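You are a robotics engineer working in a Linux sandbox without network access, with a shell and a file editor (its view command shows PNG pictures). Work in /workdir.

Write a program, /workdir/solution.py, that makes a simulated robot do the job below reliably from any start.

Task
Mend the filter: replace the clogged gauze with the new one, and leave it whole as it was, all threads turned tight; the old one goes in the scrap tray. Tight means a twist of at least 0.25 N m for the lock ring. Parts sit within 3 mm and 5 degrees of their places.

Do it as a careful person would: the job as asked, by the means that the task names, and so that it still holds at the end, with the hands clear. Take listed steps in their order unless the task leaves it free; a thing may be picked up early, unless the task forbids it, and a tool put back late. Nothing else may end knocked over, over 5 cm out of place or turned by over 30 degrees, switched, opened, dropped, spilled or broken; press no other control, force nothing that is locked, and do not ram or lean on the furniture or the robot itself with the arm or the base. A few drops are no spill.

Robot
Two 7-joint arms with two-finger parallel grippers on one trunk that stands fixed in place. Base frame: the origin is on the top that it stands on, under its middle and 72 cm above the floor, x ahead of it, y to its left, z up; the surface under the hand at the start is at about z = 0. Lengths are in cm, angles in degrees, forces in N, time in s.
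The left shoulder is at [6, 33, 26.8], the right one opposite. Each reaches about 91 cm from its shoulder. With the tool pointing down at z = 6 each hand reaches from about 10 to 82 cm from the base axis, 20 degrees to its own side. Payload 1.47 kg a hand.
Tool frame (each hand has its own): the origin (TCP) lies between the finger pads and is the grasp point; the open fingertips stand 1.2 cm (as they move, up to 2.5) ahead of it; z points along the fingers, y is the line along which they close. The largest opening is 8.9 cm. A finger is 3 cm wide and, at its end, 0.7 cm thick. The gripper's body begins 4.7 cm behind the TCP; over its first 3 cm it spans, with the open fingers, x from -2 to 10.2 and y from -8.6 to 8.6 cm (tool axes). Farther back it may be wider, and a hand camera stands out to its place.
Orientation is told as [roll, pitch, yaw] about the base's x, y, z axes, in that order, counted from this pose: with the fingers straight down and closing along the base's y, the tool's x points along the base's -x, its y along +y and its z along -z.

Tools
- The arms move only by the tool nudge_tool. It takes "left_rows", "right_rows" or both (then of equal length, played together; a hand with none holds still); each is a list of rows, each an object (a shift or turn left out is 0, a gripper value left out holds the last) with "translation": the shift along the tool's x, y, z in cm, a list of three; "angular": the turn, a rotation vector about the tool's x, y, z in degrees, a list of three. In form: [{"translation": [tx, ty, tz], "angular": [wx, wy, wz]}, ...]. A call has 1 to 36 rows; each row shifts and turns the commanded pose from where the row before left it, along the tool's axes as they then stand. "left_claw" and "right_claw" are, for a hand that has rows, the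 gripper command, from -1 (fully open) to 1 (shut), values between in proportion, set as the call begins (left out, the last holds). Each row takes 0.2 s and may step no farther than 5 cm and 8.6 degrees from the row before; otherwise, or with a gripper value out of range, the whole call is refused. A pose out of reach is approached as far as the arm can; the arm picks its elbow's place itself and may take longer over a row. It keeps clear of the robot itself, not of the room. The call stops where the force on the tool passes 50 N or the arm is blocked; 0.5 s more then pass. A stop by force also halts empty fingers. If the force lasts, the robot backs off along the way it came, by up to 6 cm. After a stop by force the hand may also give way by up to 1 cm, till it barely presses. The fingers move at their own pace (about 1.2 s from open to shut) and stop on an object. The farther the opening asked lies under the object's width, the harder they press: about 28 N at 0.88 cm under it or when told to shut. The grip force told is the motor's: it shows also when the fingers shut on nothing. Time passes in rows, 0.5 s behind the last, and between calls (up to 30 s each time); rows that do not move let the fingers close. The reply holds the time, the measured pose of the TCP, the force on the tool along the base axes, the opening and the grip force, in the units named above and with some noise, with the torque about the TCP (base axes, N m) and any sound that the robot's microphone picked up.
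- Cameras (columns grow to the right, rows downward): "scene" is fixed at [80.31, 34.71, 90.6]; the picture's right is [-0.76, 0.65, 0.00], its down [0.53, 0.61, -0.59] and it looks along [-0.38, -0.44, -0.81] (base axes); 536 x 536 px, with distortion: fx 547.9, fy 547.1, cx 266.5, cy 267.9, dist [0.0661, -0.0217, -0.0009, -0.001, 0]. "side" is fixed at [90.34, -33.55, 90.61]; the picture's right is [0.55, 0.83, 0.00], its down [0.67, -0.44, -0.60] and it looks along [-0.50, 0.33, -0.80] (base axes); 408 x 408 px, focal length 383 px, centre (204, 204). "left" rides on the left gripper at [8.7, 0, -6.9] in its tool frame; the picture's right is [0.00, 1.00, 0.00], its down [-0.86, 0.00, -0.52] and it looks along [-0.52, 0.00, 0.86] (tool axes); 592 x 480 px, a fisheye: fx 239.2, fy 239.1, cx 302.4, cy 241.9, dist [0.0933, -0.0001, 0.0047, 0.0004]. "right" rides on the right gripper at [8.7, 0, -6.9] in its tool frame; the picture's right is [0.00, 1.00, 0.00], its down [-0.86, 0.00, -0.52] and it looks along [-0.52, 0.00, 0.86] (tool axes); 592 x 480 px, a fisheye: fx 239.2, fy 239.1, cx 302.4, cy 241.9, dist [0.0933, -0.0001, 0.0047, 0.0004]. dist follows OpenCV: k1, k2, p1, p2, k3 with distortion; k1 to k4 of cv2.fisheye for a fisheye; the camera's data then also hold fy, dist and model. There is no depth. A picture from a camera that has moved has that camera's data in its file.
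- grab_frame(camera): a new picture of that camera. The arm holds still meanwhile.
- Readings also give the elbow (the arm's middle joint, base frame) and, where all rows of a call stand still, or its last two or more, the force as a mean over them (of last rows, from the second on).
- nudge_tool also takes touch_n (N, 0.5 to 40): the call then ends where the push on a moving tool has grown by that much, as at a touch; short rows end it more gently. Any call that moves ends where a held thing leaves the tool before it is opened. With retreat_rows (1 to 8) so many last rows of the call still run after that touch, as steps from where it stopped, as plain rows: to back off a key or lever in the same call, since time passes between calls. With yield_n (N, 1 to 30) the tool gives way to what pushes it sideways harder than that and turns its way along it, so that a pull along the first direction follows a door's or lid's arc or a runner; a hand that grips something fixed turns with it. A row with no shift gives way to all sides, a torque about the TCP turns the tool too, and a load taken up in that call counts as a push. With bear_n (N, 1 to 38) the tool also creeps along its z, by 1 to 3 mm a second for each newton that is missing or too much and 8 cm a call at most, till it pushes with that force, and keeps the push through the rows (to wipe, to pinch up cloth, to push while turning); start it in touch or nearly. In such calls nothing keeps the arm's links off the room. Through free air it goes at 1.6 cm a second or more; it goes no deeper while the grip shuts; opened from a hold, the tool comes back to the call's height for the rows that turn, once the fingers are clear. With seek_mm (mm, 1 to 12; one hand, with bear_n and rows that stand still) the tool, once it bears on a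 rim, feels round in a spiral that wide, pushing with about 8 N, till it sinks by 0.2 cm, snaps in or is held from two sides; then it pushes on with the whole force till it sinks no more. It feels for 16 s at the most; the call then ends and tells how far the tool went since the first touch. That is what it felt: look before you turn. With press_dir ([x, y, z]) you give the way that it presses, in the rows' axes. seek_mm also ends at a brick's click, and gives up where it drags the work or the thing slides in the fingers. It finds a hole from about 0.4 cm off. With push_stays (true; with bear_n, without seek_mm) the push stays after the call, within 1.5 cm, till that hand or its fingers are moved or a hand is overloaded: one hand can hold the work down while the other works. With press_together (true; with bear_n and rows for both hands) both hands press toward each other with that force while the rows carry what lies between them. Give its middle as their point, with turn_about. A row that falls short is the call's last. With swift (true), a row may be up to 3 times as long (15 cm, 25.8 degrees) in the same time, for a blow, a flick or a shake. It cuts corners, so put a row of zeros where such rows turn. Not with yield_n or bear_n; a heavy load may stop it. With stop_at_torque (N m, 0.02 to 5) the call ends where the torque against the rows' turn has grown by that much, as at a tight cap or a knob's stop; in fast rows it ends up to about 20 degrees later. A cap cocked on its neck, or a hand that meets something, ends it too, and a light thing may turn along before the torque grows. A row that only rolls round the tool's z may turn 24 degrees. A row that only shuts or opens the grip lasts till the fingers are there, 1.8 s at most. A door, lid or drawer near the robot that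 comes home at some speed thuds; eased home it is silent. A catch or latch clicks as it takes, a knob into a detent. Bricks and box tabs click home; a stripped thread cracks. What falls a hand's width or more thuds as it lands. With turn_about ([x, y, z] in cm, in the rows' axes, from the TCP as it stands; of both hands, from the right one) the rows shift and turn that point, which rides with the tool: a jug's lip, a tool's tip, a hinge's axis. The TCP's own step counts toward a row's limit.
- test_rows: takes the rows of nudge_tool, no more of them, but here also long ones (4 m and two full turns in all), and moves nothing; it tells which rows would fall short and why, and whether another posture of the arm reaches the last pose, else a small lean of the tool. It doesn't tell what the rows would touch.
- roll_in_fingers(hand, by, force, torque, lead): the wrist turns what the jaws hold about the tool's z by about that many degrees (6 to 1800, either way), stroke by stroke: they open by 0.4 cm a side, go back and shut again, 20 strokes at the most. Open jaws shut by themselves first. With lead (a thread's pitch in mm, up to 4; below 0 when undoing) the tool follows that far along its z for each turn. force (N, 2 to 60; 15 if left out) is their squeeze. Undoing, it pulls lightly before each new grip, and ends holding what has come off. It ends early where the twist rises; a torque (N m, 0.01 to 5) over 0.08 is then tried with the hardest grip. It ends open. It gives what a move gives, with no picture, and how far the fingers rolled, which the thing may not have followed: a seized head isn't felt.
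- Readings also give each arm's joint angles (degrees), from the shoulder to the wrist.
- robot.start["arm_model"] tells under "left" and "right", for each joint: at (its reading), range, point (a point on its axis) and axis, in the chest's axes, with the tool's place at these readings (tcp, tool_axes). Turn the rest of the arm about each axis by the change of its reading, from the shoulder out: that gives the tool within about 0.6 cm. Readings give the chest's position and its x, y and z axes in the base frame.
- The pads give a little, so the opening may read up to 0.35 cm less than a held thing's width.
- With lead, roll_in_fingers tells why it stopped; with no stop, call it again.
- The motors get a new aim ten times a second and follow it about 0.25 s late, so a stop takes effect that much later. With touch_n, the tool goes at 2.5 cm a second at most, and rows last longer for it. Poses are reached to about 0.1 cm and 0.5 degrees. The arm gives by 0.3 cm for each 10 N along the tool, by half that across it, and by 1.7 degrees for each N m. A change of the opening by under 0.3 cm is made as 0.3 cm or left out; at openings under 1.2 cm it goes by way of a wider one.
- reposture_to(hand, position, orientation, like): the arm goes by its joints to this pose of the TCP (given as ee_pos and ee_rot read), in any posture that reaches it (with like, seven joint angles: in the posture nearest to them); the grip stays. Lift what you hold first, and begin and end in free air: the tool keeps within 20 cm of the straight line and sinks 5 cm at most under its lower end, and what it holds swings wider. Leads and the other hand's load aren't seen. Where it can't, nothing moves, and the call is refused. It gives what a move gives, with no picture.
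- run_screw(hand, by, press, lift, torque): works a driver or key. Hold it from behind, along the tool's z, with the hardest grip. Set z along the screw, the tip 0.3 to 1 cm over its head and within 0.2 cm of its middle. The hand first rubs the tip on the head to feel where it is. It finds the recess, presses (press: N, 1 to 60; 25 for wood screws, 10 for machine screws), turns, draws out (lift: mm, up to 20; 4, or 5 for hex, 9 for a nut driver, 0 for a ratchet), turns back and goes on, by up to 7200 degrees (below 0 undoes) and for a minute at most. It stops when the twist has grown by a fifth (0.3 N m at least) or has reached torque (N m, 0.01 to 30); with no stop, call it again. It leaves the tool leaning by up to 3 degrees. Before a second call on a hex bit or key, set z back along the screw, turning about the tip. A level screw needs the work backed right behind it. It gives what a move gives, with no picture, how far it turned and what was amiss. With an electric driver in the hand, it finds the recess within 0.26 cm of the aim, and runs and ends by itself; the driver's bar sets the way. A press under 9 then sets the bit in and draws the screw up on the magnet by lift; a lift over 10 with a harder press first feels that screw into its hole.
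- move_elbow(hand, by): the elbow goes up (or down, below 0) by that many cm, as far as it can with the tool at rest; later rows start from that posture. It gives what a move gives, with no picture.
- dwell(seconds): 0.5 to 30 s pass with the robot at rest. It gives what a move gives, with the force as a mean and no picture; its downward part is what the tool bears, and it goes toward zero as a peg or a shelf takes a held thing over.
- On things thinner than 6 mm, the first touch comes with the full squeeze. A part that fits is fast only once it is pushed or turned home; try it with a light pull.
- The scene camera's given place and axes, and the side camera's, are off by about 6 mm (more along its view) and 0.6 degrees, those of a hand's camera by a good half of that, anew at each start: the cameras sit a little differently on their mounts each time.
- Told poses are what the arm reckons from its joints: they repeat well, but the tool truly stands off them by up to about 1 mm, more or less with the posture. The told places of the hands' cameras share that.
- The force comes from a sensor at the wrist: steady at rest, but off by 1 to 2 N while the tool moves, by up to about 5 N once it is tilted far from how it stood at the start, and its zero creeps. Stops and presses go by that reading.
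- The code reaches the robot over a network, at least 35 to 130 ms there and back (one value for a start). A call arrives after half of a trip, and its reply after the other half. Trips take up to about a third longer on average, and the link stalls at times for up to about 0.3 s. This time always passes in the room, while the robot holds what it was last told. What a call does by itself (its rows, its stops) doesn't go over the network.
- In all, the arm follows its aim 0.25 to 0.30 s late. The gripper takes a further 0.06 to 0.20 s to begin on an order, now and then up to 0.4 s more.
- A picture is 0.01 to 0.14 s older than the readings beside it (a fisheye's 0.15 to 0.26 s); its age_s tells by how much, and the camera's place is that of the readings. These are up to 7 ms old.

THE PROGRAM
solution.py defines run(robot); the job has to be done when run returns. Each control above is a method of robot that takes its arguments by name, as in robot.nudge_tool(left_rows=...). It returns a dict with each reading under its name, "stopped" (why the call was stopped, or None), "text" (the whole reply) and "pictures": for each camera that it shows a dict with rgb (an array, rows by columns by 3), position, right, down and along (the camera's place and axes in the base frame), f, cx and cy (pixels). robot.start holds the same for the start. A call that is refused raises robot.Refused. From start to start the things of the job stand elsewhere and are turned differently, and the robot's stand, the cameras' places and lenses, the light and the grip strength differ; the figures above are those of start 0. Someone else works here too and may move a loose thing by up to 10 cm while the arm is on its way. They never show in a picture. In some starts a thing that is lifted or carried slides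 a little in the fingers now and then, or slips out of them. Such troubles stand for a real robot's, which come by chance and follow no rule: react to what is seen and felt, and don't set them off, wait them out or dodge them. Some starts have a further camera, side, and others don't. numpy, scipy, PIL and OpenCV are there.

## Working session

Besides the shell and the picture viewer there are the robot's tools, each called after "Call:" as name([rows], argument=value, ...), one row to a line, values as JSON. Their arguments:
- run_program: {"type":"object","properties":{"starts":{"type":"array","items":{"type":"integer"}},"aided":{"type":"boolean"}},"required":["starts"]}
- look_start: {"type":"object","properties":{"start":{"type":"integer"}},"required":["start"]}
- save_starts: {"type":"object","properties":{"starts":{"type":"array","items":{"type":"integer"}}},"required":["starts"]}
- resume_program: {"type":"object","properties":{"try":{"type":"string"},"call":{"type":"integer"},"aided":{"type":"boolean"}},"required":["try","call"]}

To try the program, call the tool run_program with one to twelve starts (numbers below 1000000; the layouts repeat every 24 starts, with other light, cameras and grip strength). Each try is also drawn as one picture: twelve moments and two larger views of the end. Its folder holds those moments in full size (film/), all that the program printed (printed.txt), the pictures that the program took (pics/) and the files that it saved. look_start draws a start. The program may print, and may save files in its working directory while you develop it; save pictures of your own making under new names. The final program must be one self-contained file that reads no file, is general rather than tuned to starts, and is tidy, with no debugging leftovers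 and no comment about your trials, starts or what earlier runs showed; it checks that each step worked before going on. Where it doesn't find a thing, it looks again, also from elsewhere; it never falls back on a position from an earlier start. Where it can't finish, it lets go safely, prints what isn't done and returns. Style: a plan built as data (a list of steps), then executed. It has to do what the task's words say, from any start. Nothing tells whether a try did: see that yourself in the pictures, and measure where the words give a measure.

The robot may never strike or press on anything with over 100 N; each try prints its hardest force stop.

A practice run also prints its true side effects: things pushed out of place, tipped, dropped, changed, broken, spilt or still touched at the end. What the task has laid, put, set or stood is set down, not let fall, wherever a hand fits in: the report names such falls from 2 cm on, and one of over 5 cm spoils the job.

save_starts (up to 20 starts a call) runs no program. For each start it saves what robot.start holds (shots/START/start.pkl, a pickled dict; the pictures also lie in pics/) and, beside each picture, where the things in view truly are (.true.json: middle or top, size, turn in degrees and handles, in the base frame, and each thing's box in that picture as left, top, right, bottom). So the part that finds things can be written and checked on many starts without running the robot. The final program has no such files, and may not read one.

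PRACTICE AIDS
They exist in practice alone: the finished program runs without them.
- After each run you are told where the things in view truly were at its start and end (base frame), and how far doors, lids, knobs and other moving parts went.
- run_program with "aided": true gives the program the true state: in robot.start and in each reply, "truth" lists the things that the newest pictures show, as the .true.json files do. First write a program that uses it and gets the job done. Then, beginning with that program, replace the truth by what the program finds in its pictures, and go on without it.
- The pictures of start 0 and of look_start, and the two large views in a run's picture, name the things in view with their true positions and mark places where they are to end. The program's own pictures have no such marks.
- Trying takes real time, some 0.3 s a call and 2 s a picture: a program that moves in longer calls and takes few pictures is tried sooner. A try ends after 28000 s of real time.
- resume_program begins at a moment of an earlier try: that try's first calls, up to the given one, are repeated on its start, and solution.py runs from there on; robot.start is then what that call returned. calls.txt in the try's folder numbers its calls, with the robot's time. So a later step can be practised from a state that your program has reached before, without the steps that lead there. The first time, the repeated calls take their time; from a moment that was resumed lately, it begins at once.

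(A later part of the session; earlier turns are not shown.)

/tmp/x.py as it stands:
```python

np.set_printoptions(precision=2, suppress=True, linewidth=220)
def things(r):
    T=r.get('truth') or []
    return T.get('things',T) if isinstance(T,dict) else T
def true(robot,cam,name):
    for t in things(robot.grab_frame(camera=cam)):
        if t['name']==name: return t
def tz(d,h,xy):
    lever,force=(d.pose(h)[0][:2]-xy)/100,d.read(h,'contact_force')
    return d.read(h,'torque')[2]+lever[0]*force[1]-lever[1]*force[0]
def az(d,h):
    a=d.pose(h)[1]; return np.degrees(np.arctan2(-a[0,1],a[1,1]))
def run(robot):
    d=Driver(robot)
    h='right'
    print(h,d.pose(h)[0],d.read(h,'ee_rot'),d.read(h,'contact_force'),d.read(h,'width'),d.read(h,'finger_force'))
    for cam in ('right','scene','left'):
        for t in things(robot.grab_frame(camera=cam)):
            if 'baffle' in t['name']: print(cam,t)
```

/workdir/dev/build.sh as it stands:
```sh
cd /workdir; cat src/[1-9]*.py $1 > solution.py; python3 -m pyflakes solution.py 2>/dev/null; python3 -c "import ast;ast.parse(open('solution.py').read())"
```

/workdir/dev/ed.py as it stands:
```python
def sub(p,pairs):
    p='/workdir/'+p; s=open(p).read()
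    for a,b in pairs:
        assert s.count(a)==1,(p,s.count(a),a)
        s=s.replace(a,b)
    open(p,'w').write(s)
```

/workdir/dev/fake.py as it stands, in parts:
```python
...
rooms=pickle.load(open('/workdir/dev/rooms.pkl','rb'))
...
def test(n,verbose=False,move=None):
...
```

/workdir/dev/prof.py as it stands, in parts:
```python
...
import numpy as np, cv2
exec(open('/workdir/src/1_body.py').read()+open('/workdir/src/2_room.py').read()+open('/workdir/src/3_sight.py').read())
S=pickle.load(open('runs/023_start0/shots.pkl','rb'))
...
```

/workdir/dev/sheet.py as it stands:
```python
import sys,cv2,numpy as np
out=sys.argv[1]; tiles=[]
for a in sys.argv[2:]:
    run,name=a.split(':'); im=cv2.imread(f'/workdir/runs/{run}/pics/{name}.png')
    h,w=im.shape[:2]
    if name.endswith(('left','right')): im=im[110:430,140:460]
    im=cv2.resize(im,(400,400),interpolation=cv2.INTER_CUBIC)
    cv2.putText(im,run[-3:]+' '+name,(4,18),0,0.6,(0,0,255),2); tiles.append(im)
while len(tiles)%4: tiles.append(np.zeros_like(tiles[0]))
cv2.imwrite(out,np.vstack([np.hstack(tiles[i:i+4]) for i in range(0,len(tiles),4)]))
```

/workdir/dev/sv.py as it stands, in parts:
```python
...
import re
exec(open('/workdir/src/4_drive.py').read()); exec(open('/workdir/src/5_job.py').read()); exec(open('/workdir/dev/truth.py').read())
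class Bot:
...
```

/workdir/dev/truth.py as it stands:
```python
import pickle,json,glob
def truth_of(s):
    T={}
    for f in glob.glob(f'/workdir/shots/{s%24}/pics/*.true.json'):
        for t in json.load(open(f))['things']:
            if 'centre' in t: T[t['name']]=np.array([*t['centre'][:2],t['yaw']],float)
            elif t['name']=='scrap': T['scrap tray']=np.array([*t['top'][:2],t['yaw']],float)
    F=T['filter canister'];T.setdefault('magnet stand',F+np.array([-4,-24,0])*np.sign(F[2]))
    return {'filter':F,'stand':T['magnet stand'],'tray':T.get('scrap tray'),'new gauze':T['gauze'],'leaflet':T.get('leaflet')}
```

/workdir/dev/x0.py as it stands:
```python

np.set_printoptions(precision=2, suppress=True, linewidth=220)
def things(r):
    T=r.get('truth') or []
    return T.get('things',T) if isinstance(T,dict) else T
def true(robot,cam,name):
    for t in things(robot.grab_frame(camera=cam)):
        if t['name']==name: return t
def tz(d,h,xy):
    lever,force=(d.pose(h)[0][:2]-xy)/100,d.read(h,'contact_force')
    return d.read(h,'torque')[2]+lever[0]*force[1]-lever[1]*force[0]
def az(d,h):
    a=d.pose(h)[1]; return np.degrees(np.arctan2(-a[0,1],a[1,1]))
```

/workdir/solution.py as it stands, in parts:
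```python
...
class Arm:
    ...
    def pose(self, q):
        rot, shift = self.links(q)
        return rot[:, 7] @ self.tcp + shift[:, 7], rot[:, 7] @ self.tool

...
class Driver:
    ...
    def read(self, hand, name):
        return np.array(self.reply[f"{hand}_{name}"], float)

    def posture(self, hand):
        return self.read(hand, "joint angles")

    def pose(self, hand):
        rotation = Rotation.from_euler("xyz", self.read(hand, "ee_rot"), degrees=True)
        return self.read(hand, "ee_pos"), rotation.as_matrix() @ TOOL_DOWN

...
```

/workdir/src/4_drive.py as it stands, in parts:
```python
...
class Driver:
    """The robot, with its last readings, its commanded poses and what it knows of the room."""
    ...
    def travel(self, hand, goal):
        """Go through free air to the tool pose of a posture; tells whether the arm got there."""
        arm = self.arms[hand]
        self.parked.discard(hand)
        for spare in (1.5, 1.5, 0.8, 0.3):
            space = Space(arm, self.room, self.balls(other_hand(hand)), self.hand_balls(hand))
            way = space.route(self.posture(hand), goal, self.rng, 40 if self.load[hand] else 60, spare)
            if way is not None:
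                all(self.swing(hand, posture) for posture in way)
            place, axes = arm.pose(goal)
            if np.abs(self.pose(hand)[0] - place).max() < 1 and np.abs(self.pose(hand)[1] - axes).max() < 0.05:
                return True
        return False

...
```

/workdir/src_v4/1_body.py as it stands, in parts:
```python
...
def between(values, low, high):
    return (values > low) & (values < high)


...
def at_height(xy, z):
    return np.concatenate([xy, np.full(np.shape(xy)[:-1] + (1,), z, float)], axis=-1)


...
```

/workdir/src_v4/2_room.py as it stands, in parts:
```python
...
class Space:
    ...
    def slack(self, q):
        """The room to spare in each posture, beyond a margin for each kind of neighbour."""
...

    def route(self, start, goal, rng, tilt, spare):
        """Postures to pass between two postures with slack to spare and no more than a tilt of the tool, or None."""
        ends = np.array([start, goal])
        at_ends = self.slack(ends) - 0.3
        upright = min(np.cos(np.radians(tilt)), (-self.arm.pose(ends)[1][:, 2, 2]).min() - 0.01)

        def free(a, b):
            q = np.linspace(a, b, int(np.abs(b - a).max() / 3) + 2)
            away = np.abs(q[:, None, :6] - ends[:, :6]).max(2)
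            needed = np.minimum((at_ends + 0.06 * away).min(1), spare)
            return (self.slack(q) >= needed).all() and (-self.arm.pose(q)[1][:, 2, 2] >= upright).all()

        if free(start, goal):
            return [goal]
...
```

View /workdir/runs/077_start147/film.png

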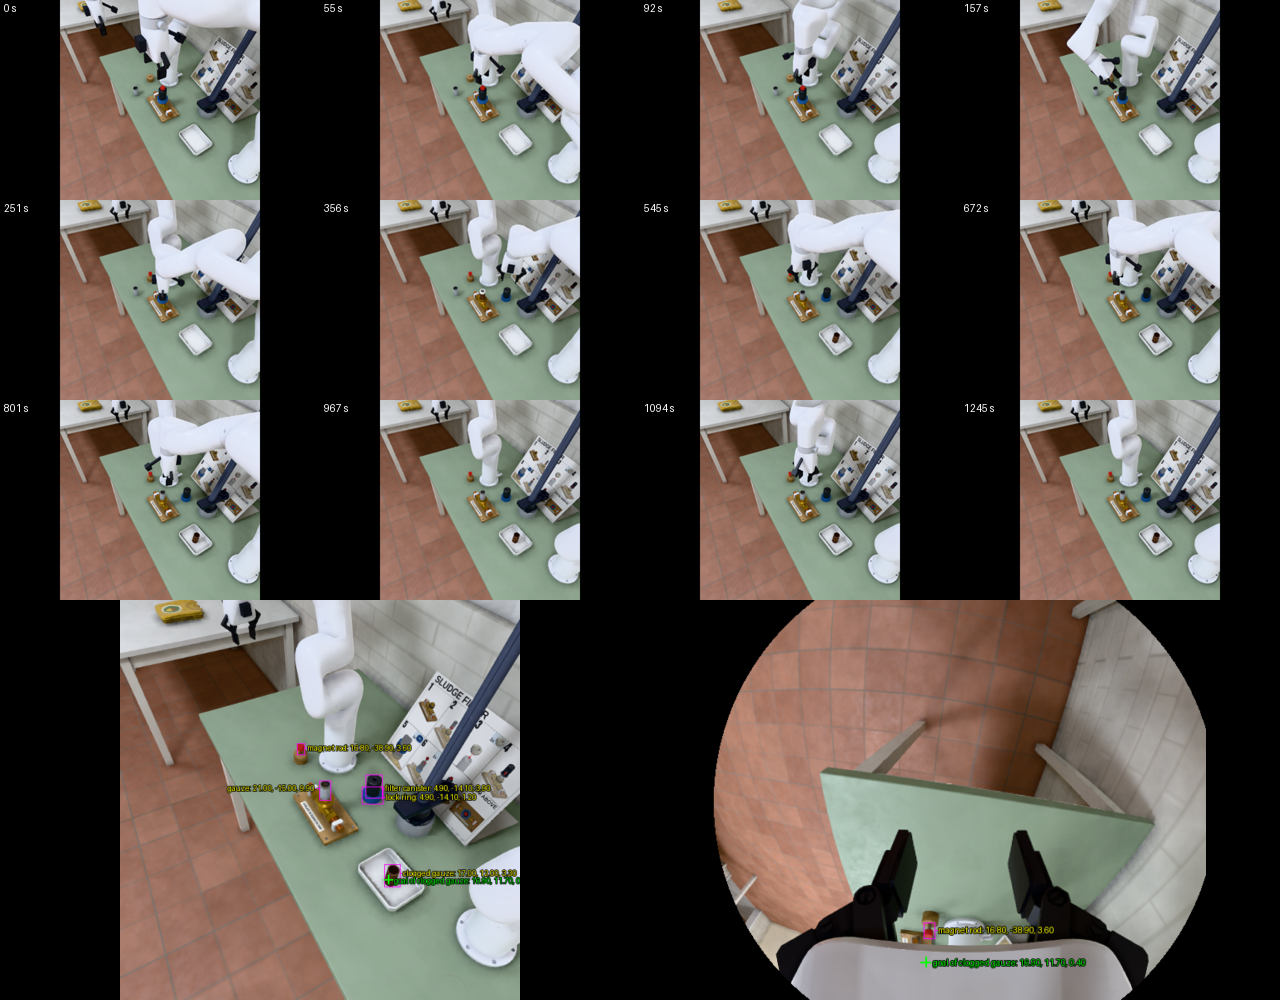

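```bash
cd /workdir; ls runs/077_start147/pics | grep png | tr '\n' ' '; echo; grep -n grab_frame runs/077_start147/calls.txt | cut -d: -f2 | awk '{print $1":"$2}' | tr '\n' ' '; sed -n 320,420p solution.py
```

```text
000_left.png 000_right.png 000_scene.png 000_side.png 005_left.png 008_right.png 012_left.png 017_right.png 027_left.png 032_left.png 037_left.png 042_left.png 047_left.png 060_right.png 064_right.png 067_right.png 071_right.png 074_right.png 079_right.png 097_right.png 115_right.png 121_right.png 152_left.png 203_left.png 216_left.png 221_left.png 242_left.png 248_left.png 266_left.png 269_left.png 281_left.png 286_left.png 302_left.png 319_left.png 325_left.png 339_left.png 354_left.png 359_left.png 378_left.png 380_scene.png 382_right.png 384_left.png 386_side.png 389_left.png 393_right.png 396_left.png 402_right.png 407_left.png 423_right.png 428_right.png 432_right.png 437_right.png 445_right.png 448_right.png 451_right.png 460_left.png 462_scene.png 464_right.png 466_left.png 468_side.png 471_left.png 478_right.png 481_left.png 484_right.png 500_right.png 504_left.png 515_right.png 521_right.png 525_right.png 531_right.png 543_left.png 545_scene.png 547_right.png 549_left.png 551_side.png 554_left.png 558_right.png 561_left.png 564_right.png 568_left.png 581_right.png 584_right.png 587_right.png 593_right.png 605_left.png 609_left.png 614_left.png 620_left.png 622_scene.png 624_right.png 626_left.png 628_side.png 631_left.png 635_right.png 638_left.png 643_right.png 657_right.png 664_left.png 677_right.png 681_right.png 684_right.png 688_right.png 699_left.png 706_left.png 722_right.png 724_scene.png 726_right.png 728_left.png 730_side.png 734_left.png 737_right.png 740_left.png 744_right.png 748_left.png 754_right.png 766_right.png 768_scene.png 770_right.png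 772_left.png 774_side.png 778_left.png 782_right.png 786_left.png 790_right.png 798_left.png 815_right.png 818_right.png 821_right.png 824_right.png 
4:5.4 7:9.5 10:15.7 14:22.9 22:37.7 26:44.4 30:49.3 34:55.9 38:60.1 48:78.1 51:83.6 54:87.5 57:92.8 60:95.7 64:106.3 79:128.0 94:150.7 99:158.2 126:203.9 170:304.8 182:324.0 187:331.7 206:358.1 212:366.8 228:396.0 231:399.0 243:415.5 247:421.1 262:444.1 278:464.8 284:472.9 297:493.4 312:514.7 316:519.0 334:548.7 336:549.9 338:551.0 340:552.2 342:553.4 345:559.3 349:565.1 352:568.0 358:576.1 362:582.0 377:612.2 382:619.8 386:624.0 391:629.0 398:644.4 401:650.1 404:656.8 413:670.8 415:672.0 417:673.2 419:674.3 421:675.5 424:680.5 431:691.7 434:696.4 437:702.8 452:731.7 456:738.8 466:758.0 472:765.8 476:773.2 482:782.7 493:800.1 495:801.3 497:802.4 499:803.6 501:804.7 504:809.5 508:815.5 511:819.8 514:824.6 518:829.1 530:851.2 533:856.7 536:863.9 542:874.0 553:893.7 557:901.5 562:906.9 568:915.5 570:916.7 572:917.9 574:919.1 576:920.2 579:926.9 583:933.9 586:938.4 591:946.8 604:973.9 611:987.3 624:1013.3 627:1019.5 630:1023.4 634:1027.7 645:1046.8 652:1059.0 667:1093.1 669:1094.4 671:1095.6 673:1096.7 675:1097.9 679:1104.0 682:1109.2 685:1115.1 689:1124.0 693:1128.8 699:1137.6 710:1154.6 712:1155.8 714:1157.0 716:1158.2 718:1159.3 722:1164.4 726:1169.7 730:1174.2 734:1178.8 742:1190.9 758:1220.2 761:1225.9 764:1233.2 767:1240.5         samples = samples[self.slack(samples) > spare]
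        trees = [[(start,)], [(goal,)]]
        for count, sample in enumerate(samples):
            grown, other = trees[count % 2], trees[1 - count % 2]
            branch = min(grown, key=lambda b: np.linalg.norm(b[-1][:4] - sample[:4]))
            step = sample - branch[-1]
            node = branch[-1] + step * min(1, rng.uniform(15, 60) / np.abs(step[:4]).max())
            if not free(branch[-1], node):
                continue
            grown.append(branch + (node,))
            mate = min(other, key=lambda b: np.linalg.norm(b[-1][:4] - node[:4]))
            if free(node, mate[-1]):
                path = grown[-1] + mate[::-1]
                return straightened(list(path[::-1] if count % 2 else path), free, rng)[1:]
        return None


def straightened(path, free, rng):
    """Cut the corners of a path where the way is free."""
    for _ in range(25):
        i, j = sorted(rng.choice(len(path) - 1, 2, replace=False))
        a, b = [path[k] + rng.random() * (path[k + 1] - path[k]) for k in (i, j)]
        if free(a, b):
            path = path[:i + 1] + [a, b] + path[j + 1:]
    short = [path.pop(0)]
    while path:
        far = next((k for k in range(len(path) - 1, 0, -1) if free(short[-1], path[k])), 0)
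        short.append(path[far])
        path = path[far + 1:]
    return short


# ---------------------------------------------------------------- seeing

# Colours as tests on log(green / red), log(green / blue) and log(green), all less the table's.
COLOURS = {
    "table": lambda a, b, v: (a + b > -0.1) & between(a, -0.08, 0.2) & between(b, -0.12, 0.3) & (v > -1.2),
    "other": lambda a, b, v: ~COLOURS["table"](a, b, v),
    "red": lambda a, b, v: (a < -0.85) & (b < 0.45) & (v > -2.2),
    "blue": lambda a, b, v: (a > 0.25) & (b < -0.45) & (v > -1.6),
    "wood": lambda a, b, v: between(a, -0.5, -0.22) & (b > 0.1) & (v > -1.5),
    "rust": lambda a, b, v: between(a, -0.85, -0.33) & (b > 0) & (v < -0.5),
    "white": lambda a, b, v: between(a, -0.2, -0.03) & between(b, -0.3, -0.08) & (v > -0.1),
    "grey": lambda a, b, v: between(a, -0.2, 0.03) & between(b, -0.35, -0.07) & (v > -0.9),
    "steel": lambda a, b, v: (between(a, -0.18, 0.03) & between(b, -0.35, -0.07) & (v < 0.15)
                              | (v < -1.1) & (np.abs(a) < 0.3) & between(b, -0.4, 0.2)),
}

# How things look from afar: the score that a match needs, and their slices (see match).
LOOKS = {
    "filter": (0.15, [("red", 16.5, 0, 1.1), ("blue", 8.0, 0, 3.0)]),
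    "stand": (0.33, [("wood", 2.8, 0, 2.2), ("wood", 0.6, 0, 2.2)]),
    "tray": (0.4, [("white", 1.5, TRAY_HALF - 0.3, 0)]),
    "new gauze": (0.3, [("steel", z, 0, 1.3) for z in (0.8, 3.0, 5.3)]),
    "clogged gauze": (0.3, [("rust", z, 0, 1.3) for z in (0.8, 3.0, 5.3)]),
    "magnet rod": (0.3, [("red", 5.3, 0, 1.1)]),
    "canister": (0.3, [("blue", 1.2, 0, 3.0), ("steel", 7.6, 0, 2.0)]),
    "flow baffle": (0.3, [("white", 1.5, 0, 1.5)]),
}
FALLEN_LOOKS = {"new gauze": [("grey", 1.5, 0, 1.3)], "clogged gauze": [("rust", 1.5, 0, 1.3)],
                "magnet rod": [("red", 1.3, 0, 1.1)], "canister": [("blue", 3.0, 0, 1.8)],
                "flow baffle": [("white", 1.5, 0, 1.1)]}


def mounted(told, mount):
    """A camera's told place and axes, corrected by a shift and a turn in its own frame."""
    eye, axes = told
    return eye + axes @ mount[:3], axes @ Rotation.from_rotvec(mount[3:], degrees=True).as_matrix()


class View:
    """A picture with its camera; balls are those of the robot, which may hide things."""

    def __init__(self, picture, balls, mount):
        axes = np.column_stack([picture[k] for k in ("right", "down", "along")])
        self.told = np.array(picture["position"], float), Rotation.from_matrix(axes).as_matrix()
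        self.eye, self.axes = mounted(self.told, mount)
        self.focal = np.array([picture["f"], picture.get("fy", picture["f"])], float)
        self.centre = np.array([picture["cx"], picture["cy"]], float)
        self.fisheye = picture.get("model") == "fisheye"
        self.dist = np.r_[picture.get("dist", []), np.zeros(5)]
        self.rgb = np.asarray(picture["rgb"], np.float32)
        self.widest = 1.6 if self.fisheye else np.arctan(0.6 * np.hypot(*self.rgb.shape[:2]) / self.focal[0])
        log = np.log(cv2.GaussianBlur(self.rgb, (0, 0), 0.8) + 6)
        tone = np.dstack([log[..., 1] - log[..., 0], log[..., 1] - log[..., 2], log[..., 1]])
        green = (tone.min(2) > 0) & between(tone[..., 0] + tone[..., 1], 0.2, 0.5) & (tone[..., 2] > 4.2)
        self.tone = tone - (np.median(tone[green], axis=0) if green.sum() > 500 else np.float32((0.11, 0.19, 5.1)))
        self.depth = self.depth_of(balls)
        self.shades = np.log(self.rgb + 25)

    def bent(self, angle):
        """Distance from the picture's centre, in focal lengths, of a ray at an angle to the axis."""
        k = self.dist
        if self.fisheye:
            return angle * np.polyval([k[3], k[2], k[1], k[0], 1], angle ** 2)
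        slope = np.tan(np.minimum(angle, self.widest))
        return slope * np.polyval([k[4], k[1], k[0], 1], slope ** 2)

    def pixels(self, points):
        p = (points - self.eye) @ self.axes
        off = np.hypot(p[..., 0], p[..., 1]) + 1e-9
```

```bash
cd /workdir && sed -n 314,336p runs/077_start147/calls.txt; python3 dev/sheet.py view/s1.png 077_start147:359_left 077_start147:378_left 077_start147:380_scene 077_start147:386_side 077_start147:389_left 077_start147:393_right 077_start147:396_left 077_start147:402_right; cat runs/077_start147/pics/359_left.json
```

```text
314 517.9 s reposture_to
315 518.9 s dwell
316 519.0 s grab_frame
317 520.7 s nudge_tool
318 521.6 s nudge_tool
319 522.7 s dwell
320 524.3 s nudge_tool
321 525.8 s nudge_tool
322 526.9 s dwell
323 527.6 s nudge_tool
324 528.7 s dwell
325 530.8 s nudge_tool
326 534.0 s nudge_tool
327 537.4 s nudge_tool
328 539.2 s reposture_to
329 540.5 s nudge_tool
330 542.1 s nudge_tool
331 545.1 s reposture_to
332 547.5 s reposture_to
333 548.6 s dwell
334 548.7 s grab_frame
335 549.8 s dwell
336 549.9 s grab_frame
{"position": [27.46, -3.43, 17.68], "right": [-0.707, 0.7072, -0.003], "down": [0.603, 0.6051, 0.5198], "along": [0.3694, 0.3657, -0.8543], "f": 239.2, "cx": 302.4, "cy": 241.9, "fy": 239.1, "dist": [0.0933, -0.0001, 0.0047, 0.0004], "model": "fisheye", "age_s": 0.215}
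```

View /workdir/view/s1.png

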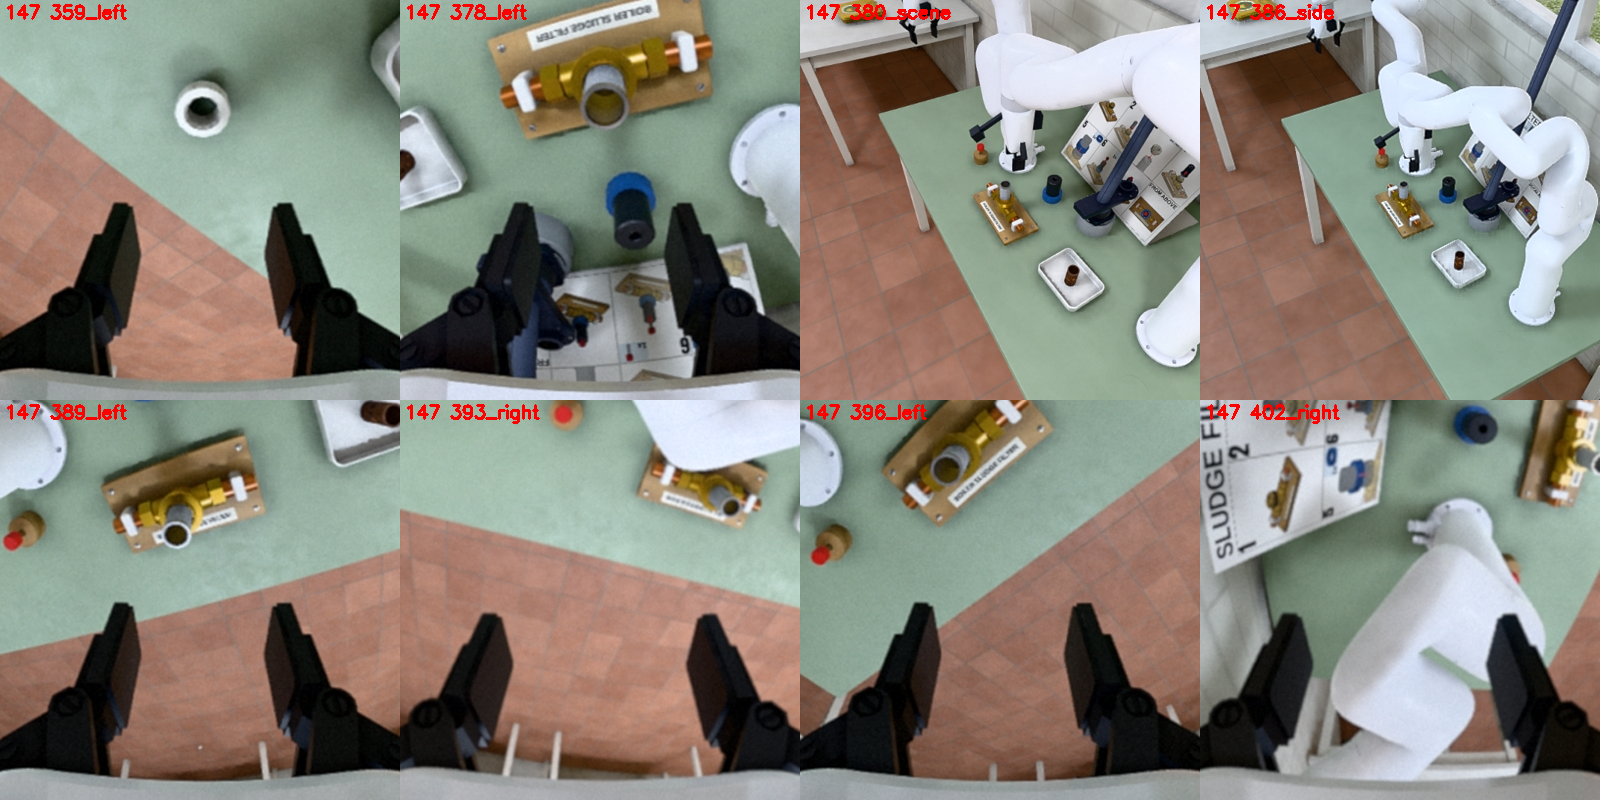

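```bash
cd /workdir && cat > dev/x_baffle.py <<'EOF'
def run(robot):
    d=Driver(robot)
    h='left'
    print(robot.start['text'])
    for k in range(3):
        for cam in ('scene','left'):
            for t in things(robot.grab_frame(camera=cam)):
                if 'baffle' in t['name']: print(k,cam,t)
EOF
cat dev/x0.py dev/x_baffle.py > /tmp/x.py; sh dev/build.sh /tmp/x.py; cat dev/fake.py; cat dev/ed.py
```

```text
# kinematic stand-in for the robot: tests the planning on the layouts, with the true places
import sys,time,pickle
src=''.join(open('/workdir/src/'+f).read() for f in sorted(__import__('os').listdir('/workdir/src')) if f.endswith('.py'))
exec(src); exec(open('/workdir/dev/truth.py').read())
np.set_printoptions(precision=1,suppress=True,linewidth=200)
rooms=pickle.load(open('/workdir/dev/rooms.pkl','rb'))
class Fake:
    class Refused(Exception): pass
    def __init__(s,n):
        s.start=pickle.load(open(f'/workdir/shots/{n}/start.pkl','rb')); s.A={h:Arm(s.start,h) for h in HANDS}
        s.q={h:np.array(s.start[h+'_joint angles'],float) for h in HANDS}; s.w={h:8.9 for h in HANDS}; s.n=0; s.swings=0; s.tz=0; s.ring=0
    def reply(s,stopped=None):
        s.n+=1; r={'stopped':stopped}
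        for h in HANDS:
            p,R=s.A[h].pose(s.q[h])
            r.update({h+'_ee_pos':p[0],h+'_ee_rot':Rotation.from_matrix(R[0]@TOOL_DOWN).as_euler('xyz',degrees=True),h+'_joint angles':s.q[h],h+'_width':s.w[h],h+'_finger_force':20.0,h+'_contact_force':np.zeros(3),h+'_torque':np.array([0,0,s.tz])})
        return r
    def dwell(s,seconds): s.tz+=0.03; return s.reply()
    def reposture_to(s,hand,position,orientation,like): s.q[hand]=np.array(like); s.swings+=1; return s.reply()
    def nudge_tool(s,**kw):
        h='left' if 'left_rows' in kw else 'right'; A=s.A[h]; p,R=[x[0] for x in A.pose(s.q[h])]
        if h+'_claw' in kw:
            w=(1-kw[h+'_claw'])*4.45
            s.w[h]=next((x for x,d in ((2.38,.7),(4.32,.7),(3.14,.7),(2.88,.7),(5.9,1)) if abs(w+d-x)<1e-3),w)
        for row in kw[h+'_rows']:
            p=p+R@np.array(row.get('translation',[0,0,0]),float); R=R@Rotation.from_rotvec(row.get('angular',[0,0,0]),degrees=True).as_matrix()
            q,ok=A.solve(s.q[h],p,R); s.q[h]=q[0]
            if not ok[0]: print('   !! unreachable',h,p,q[0]); return s.reply('blocked')
        if kw.get('touch_n')==2: return s.reply('touch')
        if 'stop_at_torque' in kw:
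            s.ring+=abs(sum(r['angular'][2] for r in kw[h+'_rows']))
            if s.ring>1090: return s.reply('torque')
        return s.reply()
class Bare:
    def shows(s,c,p): return np.ones(p.shape[:2])
    def sees(s,p): return np.ones(p.shape[:2],bool)
def test(n,verbose=False,move=None):
    T=truth_of(n); out=[]; F=Fake(n)
    def survey(s):
        s.room.table,s.room.leaflet=rooms[n]; s.views=[Bare()]
        if T['leaflet'] is not None: s.room.leaflet=T['leaflet']
        s.drv.fence_in(); s.drv.choose_homes(T['filter'][:2])
        if verbose: print(s.drv.homes,[a.fence for a in s.drv.arms.values()])
        for k in ('filter','tray','stand','new gauze'):
            p=T[k] if T[k] is not None else print('no',k)
            s.set_place(k,p,p[2])
        s.drv.mounts={h:np.zeros(6) for h in HANDS}; s.axis={h:T['filter'][:2] for h in HANDS}
        if move: move(s)
    Job.measure=lambda s,h,v,p:s.places[p][:2]
    Job.press_home=lambda s,p:0.0
    Driver.look=lambda s,c:None
    Driver.view=lambda s,c,p:None
    Job.log=lambda s,*w: (print(*w) if verbose else None, out.append('|') if w[0]=='STEP' else None)
    def take(s,work):
        o=_take(s,work)
        if o is None: return None
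        sl=s.slack_ahead(work,o); st=s.arms[work.hand].strain(s.posture(work.hand)[None])[0]
        if verbose: print('   took',work.hand,work.near,o,'%.1f'%sl,s.posture(work.hand).round())
        out.append('%s%.1f'%(work.hand[0],sl)+('*'*int(st/80))); return o
    Driver.take=take
    def pick(s,hold):
        if hold.lean: out.append('L%d'%hold.lean)
        _pick(s,hold)
    Job.pick=pick
    Job.feel_in=lambda s,pose,*a:(s.drv.move(s.hold.hand,*pose(0)),(np.zeros(2),0.0))[1]
    PLAN[0]=PLAN[0]._replace(action=survey); PLAN[1]=PLAN[1]._replace(action=lambda s:None)
    t0=time.time(); run(F); print(n,' '.join(out),'swings',F.swings,'%.0fs'%(time.time()-t0),flush=True)
_take=Driver.take; _pick=Job.pick
if __name__=='__main__':
    for n in sys.argv[1:]: test(int(n),len(sys.argv)==2)
def sub(p,pairs):
    p='/workdir/'+p; s=open(p).read()
    for a,b in pairs:
        assert s.count(a)==1,(p,s.count(a),a)
        s=s.replace(a,b)
    open(p,'w').write(s)
```

Call:
resume_program(try="077_start147", call=328, aided=true)

```text
start 147: the program ran to its end; ended at 540 s after 6 calls; force stops 0; side effects: sf baffle on the floor; picture: runs/078_start147/film.png
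truly, at the start (base frame, cm): gauze middle [30.5, -31.3, 2.9], turned 86.0 degrees; filter canister middle [21.0, -15.0, 11.3], turned 90.0 degrees; magnet rod middle [21.0, -15.0, 13.9], turned 90.0 degrees; lock ring middle [21.0, -15.0, 7.3], turned 90.0 degrees; scrap top [16.9, 11.7, 0.4], turned 94.0 degrees; magnet stand middle [17.0, -39.0, 1.5], turned 90.0 degrees
truly, at the end (base frame, cm): gauze middle [21.0, -15.0, 9.9], turned 41.0 degrees; flow baffle middle [52.3, -46.1, -68.4], turned -35.0 degrees; filter canister middle [4.9, -14.1, 3.9], turned -35.0 degrees; magnet rod middle [16.8, -38.9, 3.6], turned 30.0 degrees; lock ring middle [4.9, -14.1, 1.2], turned -54.0 degrees; clogged gauze middle [17.0, 12.0, 3.3], turned 30.0 degrees; scrap top [16.9, 11.7, 0.4], turned 94.0 degrees; magnet stand middle [16.9, -38.9, 1.5], turned 90.0 degrees; scrap tray middle [16.9, 11.7, 1.3], turned 94.0 degrees; leaflet middle [-17.6, -7.7, 13.3], turned 88.0 degrees
t: 539.2
left_ee_pos: [23.48, -14.91, 22.94]
left_ee_rot: [0.5, -0.2, 0.0]
left_contact_force: [0.0, 0.3, 0.0]
left_torque: [-0.07, 0.0, 0.0]
left_width: 2.45
left_finger_force: 0.0
left_joint angles: [69.8, 7.9, 0.3, 107.1, -0.4, 65.4, -109.7]
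left_elbow: [9.2, 24.28, 55.09]
right_ee_pos: [15.48, -86.72, 21.6]
right_ee_rot: [0.0, 0.2, 100.2]
right_contact_force: [0.1, 0.6, 0.3]
right_torque: [-0.11, 0.02, -0.02]
right_width: 7.51
right_finger_force: 0.1
right_joint angles: [-77.2, 14.9, -3.1, 100.3, 0.8, 64.7, -0.8]
right_elbow: [8.52, -45.3, 53.81]
chest position: [-0.01, 0.01, 26.81]
chest axes: [[1.0, 0.0, 0.0], [0.0, 1.0, 0.0], [0.0, 0.0, 1.0]]
heard: thud
stopped (left hand): the held thing left the tool; the commanded pose is now the measured one
0 scene {'name': 'flow baffle', 'centre': [40.3, -34.5, 1.7], 'size': [3.2, 3.2, 1.8], 'yaw': 165.0, 'tilt': 88, 'foot_top_z': [-0.2, 3.6]}
0 left {'name': 'flow baffle', 'centre': [42.8, -37.0, -0.7], 'size': [3.2, 3.2, 1.8], 'yaw': 119.0, 'tilt': 77, 'foot_top_z': [-3.1, 1.6]}
1 scene {'name': 'flow baffle', 'centre': [44.8, -39.0, -7.8], 'size': [3.2, 3.2, 1.8], 'yaw': -13.0, 'tilt': 83, 'foot_top_z': [-10.1, -5.4]}
1 left {'name': 'flow baffle', 'centre': [47.4, -41.4, -21.7], 'size': [3.2, 3.2, 1.8], 'yaw': -67.0, 'tilt': 83, 'foot_top_z': [-23.9, -19.5]}
2 scene {'name': 'flow baffle', 'centre': [49.4, -43.4, -39.1], 'size': [3.2, 3.2, 1.8], 'yaw': 161.0, 'tilt': 77, 'foot_top_z': [-41.1, -37.0]}
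2 left {'name': 'flow baffle', 'centre': [51.4, -45.2, -57.7], 'size': [3.2, 3.2, 1.8], 'yaw': 156.0, 'tilt': 98, 'foot_top_z': [-59.8, -55.5]}
```

```bash
cd /workdir && sh dev/build.sh && cmp solution.py dev/good_075.py && echo restored
```

```text
restored
```

```bash
cd /workdir && cmp solution.py dev/good_075.py && cat > dev/carry.py <<'EOF'
import sys
args=sys.argv[1:]; sys.argv=sys.argv[:1]
exec(open('/workdir/dev/fake.py').read().split("if __name__")[0])
_travel=Driver.travel; _swing=Driver.swing; rec=[]; cur=[]
def swing(s,hand,goal):
    if s.load[hand]:
        q=np.linspace(s.posture(hand),goal,30); cur.append(s.arms[hand].pose(q)[0])
    return _swing(s,hand,goal)
def travel(s,hand,goal):
    cur.clear(); ok=_travel(s,hand,goal)
    if cur:
        p=np.vstack(cur); ins=np.minimum(p[:,:2]-s.room.table[0],s.room.table[1]-p[:,:2]).min(1)
        seg=np.linalg.norm(np.diff(p,axis=0),axis=1)
        rec.append((round(s.load[hand][0][2]-0.2,1),len(cur),seg.sum(),np.linalg.norm(p[0]-p[-1]),ins.min(),min(ins[0],ins[-1]),p[:,2].max()-max(p[0,2],p[-1,2]),seg[ins[1:]<3].sum()))
    return ok
Driver.swing=swing; Driver.travel=travel
for n in args:
    rec.clear(); test(int(n))
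    for r in rec: print('   r%.1f legs %d len %3.0f direct %3.0f inside %5.1f ends %5.1f over %4.1f outside %3.0f'%r, '<<<' if r[4]<3 or r[6]>8 or r[2]>1.6*r[3]+10 else '')
EOF
python3 -c "
import pickle; r=pickle.load(open('dev/rooms.pkl','rb')); print(sorted(r))"
(OMP_NUM_THREADS=1 OPENBLAS_NUM_THREADS=1 python3 dev/carry.py 0 1 2 3 4 5 6 7 8 9 10 11 > /tmp/c0.txt 2>&1 &) ; OMP_NUM_THREADS=1 OPENBLAS_NUM_THREADS=1 timeout 560 python3 dev/carry.py 12 13 14 15 16 17 18 19 20 21 22 23 > /tmp/c1.txt 2>&1; sleep 10; grep -c legs /tmp/c0.txt /tmp/c1.txt; cat /tmp/c0.txt /tmp/c1.txt | grep -v mended | grep -E '<<<|^[0-9]|Error|Trouble' | cut -c1-130
```

```text
[0, 1, 2, 3, 4, 5, 6, 7, 8, 9, 10, 11, 12, 13, 14, 15, 16, 17, 18, 19, 20, 21, 22, 23]
/tmp/c0.txt:96
/tmp/c1.txt:96
0 r4.2 r2.6* r3.3 r4.4 r4.5 r2.6 r4.6 r3.1 r4.9 r7.3 r2.1 r3.1 r3.1 r4.6 r2.6 r4.4 r4.4 r2.8 r2.6* r4.1 swings 38 16s
1 r2.5 r3.4 r2.0* l2.7 l3.0 l3.0 l2.5 l5.1 L20 r4.2 r2.4* L45 l1.0* l3.7 l2.8 l2.5 l3.0 l2.5 l2.7 l2.3 l2.6* l3.1 swings 69 22s
   r1.6 legs 2 len  64 direct  36 inside  19.7 ends  19.7 over 13.4 outside   0 <<<
   r1.6 legs 3 len  70 direct  38 inside  18.8 ends  19.7 over 15.3 outside   0 <<<
2 r7.1 r3.0 r4.3 r5.5 r5.3 r2.6 r7.6 r3.7 r6.0 r8.2 r3.7 r6.0 r3.7 r5.7 r2.6 r3.7 r5.5 r2.8 r3.6 r7.1 swings 39 16s
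3 L-25 r10.7 r1.5 r4.0 l3.2 l2.7 l3.4 l4.5 l5.3 r2.2 r7.1 l3.6 l4.5 l4.8 l4.5 l4.1 l3.4 l3.2 l8.7 L-25 r1.5 r10.7 swings 63 18s
4 r2.6 r4.4 r5.8 r2.2 r2.1 r2.8 r2.4 r2.8 l1.2* l2.6* r6.1 r2.6 r3.3 r2.9 r3.5 r2.1 r2.2 r6.5 r4.4 r2.6 swings 62 18s
5 r2.5 r3.4 r1.9* l2.7 l3.0 l2.5 l2.5 l3.6 L20 r4.2 r1.9 r0.1 r0.9* l3.6 l2.5 l3.9 l2.5 l2.7 l3.6* l2.5* l3.1 swings 74 22s
   r1.5 legs 2 len  86 direct  41 inside  14.3 ends  14.3 over 13.3 outside   0 <<<
6 r3.2 r2.7* r5.1 r3.4 r3.5 r2.5 r3.6 r3.2 r3.9 r5.0 L20 r0.8 r4.2 r2.9 r3.7 r3.3 r3.4 r3.4 r2.8 r2.5* r3.1 swings 39 18s
7 l5.2 l4.2 l3.7 l2.6 l3.7 l3.7 l3.9 l2.8 L20 l4.5 l1.2 l0.8 l3.1 l2.8 l3.9 l5.4 l3.7 l2.6 l2.5 l2.9 l5.2 swings 43 19s
8 r2.5 r4.9 r1.5* l2.7 l3.0 l2.7 l2.5 l2.9 L20 r4.2 r3.0 L20 r1.3* r4.2 l2.9 l2.5 l2.7 l2.5 l2.7 l1.2* l2.6* l3.1 swings 86 23s
   r1.6 legs 3 len  84 direct  31 inside  15.0 ends  20.7 over  9.7 outside   0 <<<
   r1.5 legs 2 len  95 direct  43 inside  11.8 ends  11.8 over 16.4 outside   0 <<<
   r1.6 legs 3 len  70 direct  33 inside  19.3 ends  20.7 over 14.0 outside   0 <<<
9 r2.8 r2.5*** r4.3 r4.4 r4.4 r2.9 r4.6 r3.4 r4.8 r5.7 r2.5 r4.8 r3.4 r4.6 r2.9 r4.4 r4.4 r2.8 r2.5*** r4.1 swings 40 15s
10 r5.9 r2.6 r5.0 r5.1 r5.3 r5.7 r5.7 r2.5** r6.9 r5.9 r2.2 r6.9 l2.5 l7.3 r6.1 r6.2 r5.1 r2.8 r2.6 r6.1 swings 47 16s
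11 l7.1 l3.4 l3.2 l4.6 l6.6 l3.7 l6.8 l2.9 l6.8 l7.5 r2.5 r6.7 r3.0 r6.6 r2.5 r5.3 r4.2 r3.9 l4.7 l7.1 swings 42 15s
12 r2.6 r1.6 r6.0 r1.1 r2.5 r3.1 r2.5 r2.8 L20 l2.5 l2.4 r3.1 r2.7 r2.8 r2.5 r3.1 r2.5 r1.1 r4.6 r1.6 r2.6 swings 55 17s
13 r2.6 r1.6 r5.5 r1.1 r2.5 r4.9 r2.5 r2.8 L20 l2.4 l3.2 r2.5 r2.7 r2.8 r2.5 r5.1 r2.5 r1.1 r4.6 r1.6 r2.6 swings 54 17s
14 l2.4 l2.5 l2.7 r2.5 r3.3 r2.6* r2.7 r3.3 L20 l2.9 l2.3 L20 r2.0 r3.4 r3.3 r3.7 r2.6* r3.3 r2.5 r2.7 l2.3 l2.4 swings 69 19s
   r3.0 legs 3 len  39 direct  14 inside  15.3 ends  23.9 over  9.4 outside   0 <<<
15 r2.5 r3.5 r3.0 l2.7 l3.0 l6.2 l2.5 l4.7 L20 r4.2 r2.8 r0.1 r0.9* l4.7 l2.5 l5.6 l2.5 l2.7 l3.5* l2.5* l3.1 swings 78 23s
   r1.5 legs 4 len  91 direct  42 inside   7.2 ends   7.2 over 13.7 outside   0 <<<
16 r3.1 r2.5* r3.2 r3.4 r3.5 r4.4 r3.7 r3.4 r3.9 r5.7 r5.7 r3.9 r3.4 r3.6 r4.4 r3.5 r3.4 r2.8 r2.5* r3.1 swings 41 16s
17 r4.1 r4.9 r2.3 r2.7 r3.1 r3.1 r3.1 r2.7 l1.4* l3.2 L20 l2.0 l4.2 r2.7 r3.1 r3.1 r3.1 r2.7 r3.4* r4.9 r4.1 swings 71 22s
18 l7.1 l3.2 l3.0 l4.6 l6.6 l4.6 l6.8 l5.0 l6.8 l5.9 l2.3 l7.2 l4.5 l7.1 l3.9 l7.1 l4.6 l2.5 l4.0 l7.1 swings 38 15s
19 r2.5 r3.4 r1.5* l2.7 l3.0 l3.4 l2.5 l5.1 L20 r4.2 r2.2* L-25 r0.7 r3.2 l5.1 l2.5 l5.3 l2.5 l2.7 l1.2* l2.5* l3.1 swings 84 26s
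   r1.6 legs 3 len  51 direct  35 inside  19.7 ends  19.7 over  8.9 outside   0 <<<
20 l4.4 l4.7 l2.8 r3.3 r4.1 r2.4 r5.2 r3.3 L20 l3.7 l2.4 l2.5 l2.3 l3.3 l3.1 l2.9 l2.5 r3.3 r3.0 l4.0 l4.4 swings 70 16s
   r1.5 legs 1 len  60 direct  45 inside   0.6 ends  16.0 over  0.0 outside  21 <<<
21 r4.7 r1.4 l2.6 r1.6** r2.6 r2.8 r2.6 r2.5 L20 l3.4 l2.4 l2.0 l1.3* r2.5 r3.4 r2.8 r2.6 r1.6** l2.8 r1.4 r4.7 swings 120 28s
   r1.5 legs 1 len  74 direct  41 inside  -0.5 ends  19.8 over  0.0 outside  25 <<<
   r1.5 legs 2 len  45 direct  32 inside  16.7 ends  17.8 over 10.4 outside   0 <<<
22 r2.6 r1.6 r6.0 r1.2 r2.5 r2.6 r2.5 r2.8 L20 l2.4 l2.4* r4.2 r2.7 r2.8 r2.5 r2.6 r2.5 r1.2 r4.6 r1.6 r2.6 swings 55 17s
23 r2.6 r1.6 r6.0 r1.1 r2.5 r1.9 r2.5 r2.8 L20 l2.4 l2.8 r6.9 r2.7 r2.8 r2.5 r1.9 r2.5 r1.1 r4.6 r1.6 r2.6 swings 61 16s
```

```bash
cd /workdir && rm -rf src_v5 && cp -r src src_v5 && python3 - <<'EOF'
exec(open('dev/ed.py').read())
sub('src/2_room.py',[
('''    def route(self, start, goal, rng, tilt, spare):
        """Postures to pass between two postures with slack to spare and no more than a tilt of the tool, or None."""
        ends = np.array([start, goal])
        at_ends = self.slack(ends) - 0.3
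        upright = min(np.cos(np.radians(tilt)), (-self.arm.pose(ends)[1][:, 2, 2]).min() - 0.01)
''','''    def route(self, start, goal, rng, tilt, spare, careful):
        """Postures to pass between two postures with slack to spare and no more than a tilt of the tool, or None.

        A careful route keeps the tool low and well inside the table's edges."""
        ends = np.array([start, goal])
        at_ends, (places, axes) = self.slack(ends) - 0.3, self.arm.pose(ends)
        upright = min(np.cos(np.radians(tilt)), (-axes[:, 2, 2]).min() - 0.01)
        corners = np.vstack([places, at_height(self.room.table + [[10], [-10]], places[:, 2].max() + 4)])
        low, high = (corners.min(0) - 2, corners.max(0) + 2) if careful else (-np.inf, np.inf)
'''),
('''            return (self.slack(q) >= needed).all() and (-self.arm.pose(q)[1][:, 2, 2] >= upright).all()
''','''            tcp, tool = self.arm.pose(q)
            return (-tool[:, 2, 2] >= upright).all() and between(tcp, low, high).all() and all(self.slack(q) >= needed)
''')])
sub('src/4_drive.py',[
('''        """Go through free air to the tool pose of a posture; tells whether the arm got there."""
        arm = self.arms[hand]
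        self.parked.discard(hand)
        for spare in (1.5, 1.5, 0.8, 0.3):
''','''        """Go through free air to the tool pose of a posture; tells whether the arm got there.

        A held part goes by a careful route if there is one."""
        arm, loaded = self.arms[hand], bool(self.load[hand])
        self.parked.discard(hand)
        for spare, careful in [(1.5, True)] * 2 * loaded + [(spare, False) for spare in (1.5, 1.5, 0.8, 0.3)]:
'''),
('''40 if self.load[hand] else 60, spare)''','''40 if loaded else 60, spare, careful)''')])
EOF
(OMP_NUM_THREADS=1 OPENBLAS_NUM_THREADS=1 python3 dev/carry.py 0 1 2 3 4 5 6 7 8 9 10 11 > /tmp/d0.txt 2>&1 &) ; OMP_NUM_THREADS=1 OPENBLAS_NUM_THREADS=1 timeout 560 python3 dev/carry.py 12 13 14 15 16 17 18 19 20 21 22 23 > /tmp/d1.txt 2>&1; sleep 15; grep -c legs /tmp/d0.txt /tmp/d1.txt; cat /tmp/d0.txt /tmp/d1.txt | grep -v mended | grep -E '<<<|^[0-9]|Error|Trouble' | sed -E 's/^([0-9]+) .* swings/\1 swings/' | cut -c1-130
```

```text
/tmp/d0.txt:96
/tmp/d1.txt:96
0 swings 39 15s
1 swings 72 22s
2 swings 40 17s
3 swings 67 19s
4 swings 66 18s
5 swings 75 22s
6 swings 39 17s
7 swings 43 16s
8 swings 83 21s
9 swings 42 13s
   r1.2 legs 4 len  54 direct  27 inside  12.5 ends  21.0 over  1.5 outside   0 <<<
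10 swings 46 16s
11 swings 42 15s
12 swings 56 17s
13 swings 54 18s
14 swings 72 23s
   r3.0 legs 6 len  61 direct  10 inside   8.7 ends  23.9 over  5.6 outside   0 <<<
15 swings 76 24s
   r1.5 legs 4 len 126 direct  42 inside   7.2 ends   7.2 over 14.3 outside   0 <<<
16 swings 41 15s
17 swings 74 21s
18 swings 35 14s
19 swings 82 22s
20 swings 70 15s
   r1.5 legs 1 len  60 direct  45 inside   0.6 ends  16.0 over  0.0 outside  21 <<<
21 swings 119 37s
   r1.5 legs 1 len  74 direct  41 inside  -0.5 ends  19.8 over  0.0 outside  25 <<<
22 swings 55 17s
23 swings 61 16s
```

```bash
cd /workdir && python3 - <<'EOF'
exec(open('dev/ed.py').read())
sub('src/2_room.py',[
('tilt, spare, careful):','tilt, spare, care):'),
('''        A careful route keeps the tool low and well inside the table's edges."""''',
 '''        The tool keeps inside the table's edges by care, and the lower the greater that is."""'''),
('''        corners = np.vstack([places, at_height(self.room.table + [[10], [-10]], places[:, 2].max() + 4)])
        low, high = (corners.min(0) - 2, corners.max(0) + 2) if careful else (-np.inf, np.inf)
''','''        low = np.minimum(np.r_[self.room.table[0] + care, 0], places.min(0) - 2)
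        high = np.maximum(np.r_[self.room.table[1], places[:, 2].max() + 14] - care, places.max(0) + 2)
''')])
sub('src/4_drive.py',[
('''        A held part goes by a careful route if there is one."""''','''        A held part is kept low and over the table if there is such a way."""'''),
('''        for spare, careful in [(1.5, True)] * 2 * loaded + [(spare, False) for spare in (1.5, 1.5, 0.8, 0.3)]:
''','''        for spare, care in [(1.5, 7), (1.5, 4)] * loaded + [(spare, -np.inf) for spare in (1.5, 1.5, 0.8, 0.3)]:
'''),
('''spare, careful)''','''spare, care)''')])
EOF
(OMP_NUM_THREADS=1 OPENBLAS_NUM_THREADS=1 python3 dev/carry.py 0 1 2 3 4 5 6 7 8 9 10 11 > /tmp/e0.txt 2>&1 &) ; OMP_NUM_THREADS=1 OPENBLAS_NUM_THREADS=1 timeout 560 python3 dev/carry.py 12 13 14 15 16 17 18 19 20 21 22 23 > /tmp/e1.txt 2>&1; sleep 15; grep -c legs /tmp/e0.txt /tmp/e1.txt; cat /tmp/e0.txt /tmp/e1.txt | grep -v mended | grep -E '<<<|^[0-9]|Error|Trouble' | sed -E 's/^([0-9]+) .* swings/\1 swings/' | grep -B1 -E '<<<|Error|Trouble' | cut -c1-130
for v in c d e; do cat /tmp/${v}0.txt /tmp/${v}1.txt | grep legs | awk '{n++; L+=$5; o+=$13; out+=$15; if($9<7)e++} END{print n, L/n, o/n, out, e}'; done
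```

```text
/tmp/e0.txt:96
/tmp/e1.txt:96
15 swings 76 21s
   r1.5 legs 4 len 126 direct  42 inside   7.2 ends   7.2 over 14.3 outside   0 <<<
--
21 swings 121 37s
   r1.5 legs 1 len  74 direct  41 inside  -0.5 ends  19.8 over  0.0 outside  25 <<<
192 28.8594 1.09271 46 15
192 28.0729 0.513542 46 13
192 27.776 0.509896 25 14
```

```bash
cd /workdir && sh dev/build.sh && awk 'length>120' solution.py; diff dev/good_075.py solution.py
```

```text
305,306c305,308
<     def route(self, start, goal, rng, tilt, spare):
<         """Postures to pass between two postures with slack to spare and no more than a tilt of the tool, or None."""
---
>     def route(self, start, goal, rng, tilt, spare, care):
>         """Postures to pass between two postures with slack to spare and no more than a tilt of the tool, or None.
> 
>         The tool keeps inside the table's edges by care, and the lower the greater that is."""
308,309c310,313
<         at_ends = self.slack(ends) - 0.3
<         upright = min(np.cos(np.radians(tilt)), (-self.arm.pose(ends)[1][:, 2, 2]).min() - 0.01)
---
>         at_ends, (places, axes) = self.slack(ends) - 0.3, self.arm.pose(ends)
>         upright = min(np.cos(np.radians(tilt)), (-axes[:, 2, 2]).min() - 0.01)
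>         low = np.minimum(np.r_[self.room.table[0] + care, 0], places.min(0) - 2)
>         high = np.maximum(np.r_[self.room.table[1], places[:, 2].max() + 14] - care, places.max(0) + 2)
315c319,320
<             return (self.slack(q) >= needed).all() and (-self.arm.pose(q)[1][:, 2, 2] >= upright).all()
---
>             tcp, tool = self.arm.pose(q)
>             return (-tool[:, 2, 2] >= upright).all() and between(tcp, low, high).all() and all(self.slack(q) >= needed)
851,852c856,859
<         """Go through free air to the tool pose of a posture; tells whether the arm got there."""
<         arm = self.arms[hand]
---
>         """Go through free air to the tool pose of a posture; tells whether the arm got there.
> 
>         A held part is kept low and over the table if there is such a way."""
>         arm, loaded = self.arms[hand], bool(self.load[hand])
854c861
<         for spare in (1.5, 1.5, 0.8, 0.3):
---
>         for spare, care in [(1.5, 7), (1.5, 4)] * loaded + [(spare, -np.inf) for spare in (1.5, 1.5, 0.8, 0.3)]:
856c863
<             way = space.route(self.posture(hand), goal, self.rng, 40 if self.load[hand] else 60, spare)
---
>             way = space.route(self.posture(hand), goal, self.rng, 40 if loaded else 60, spare, care)
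```

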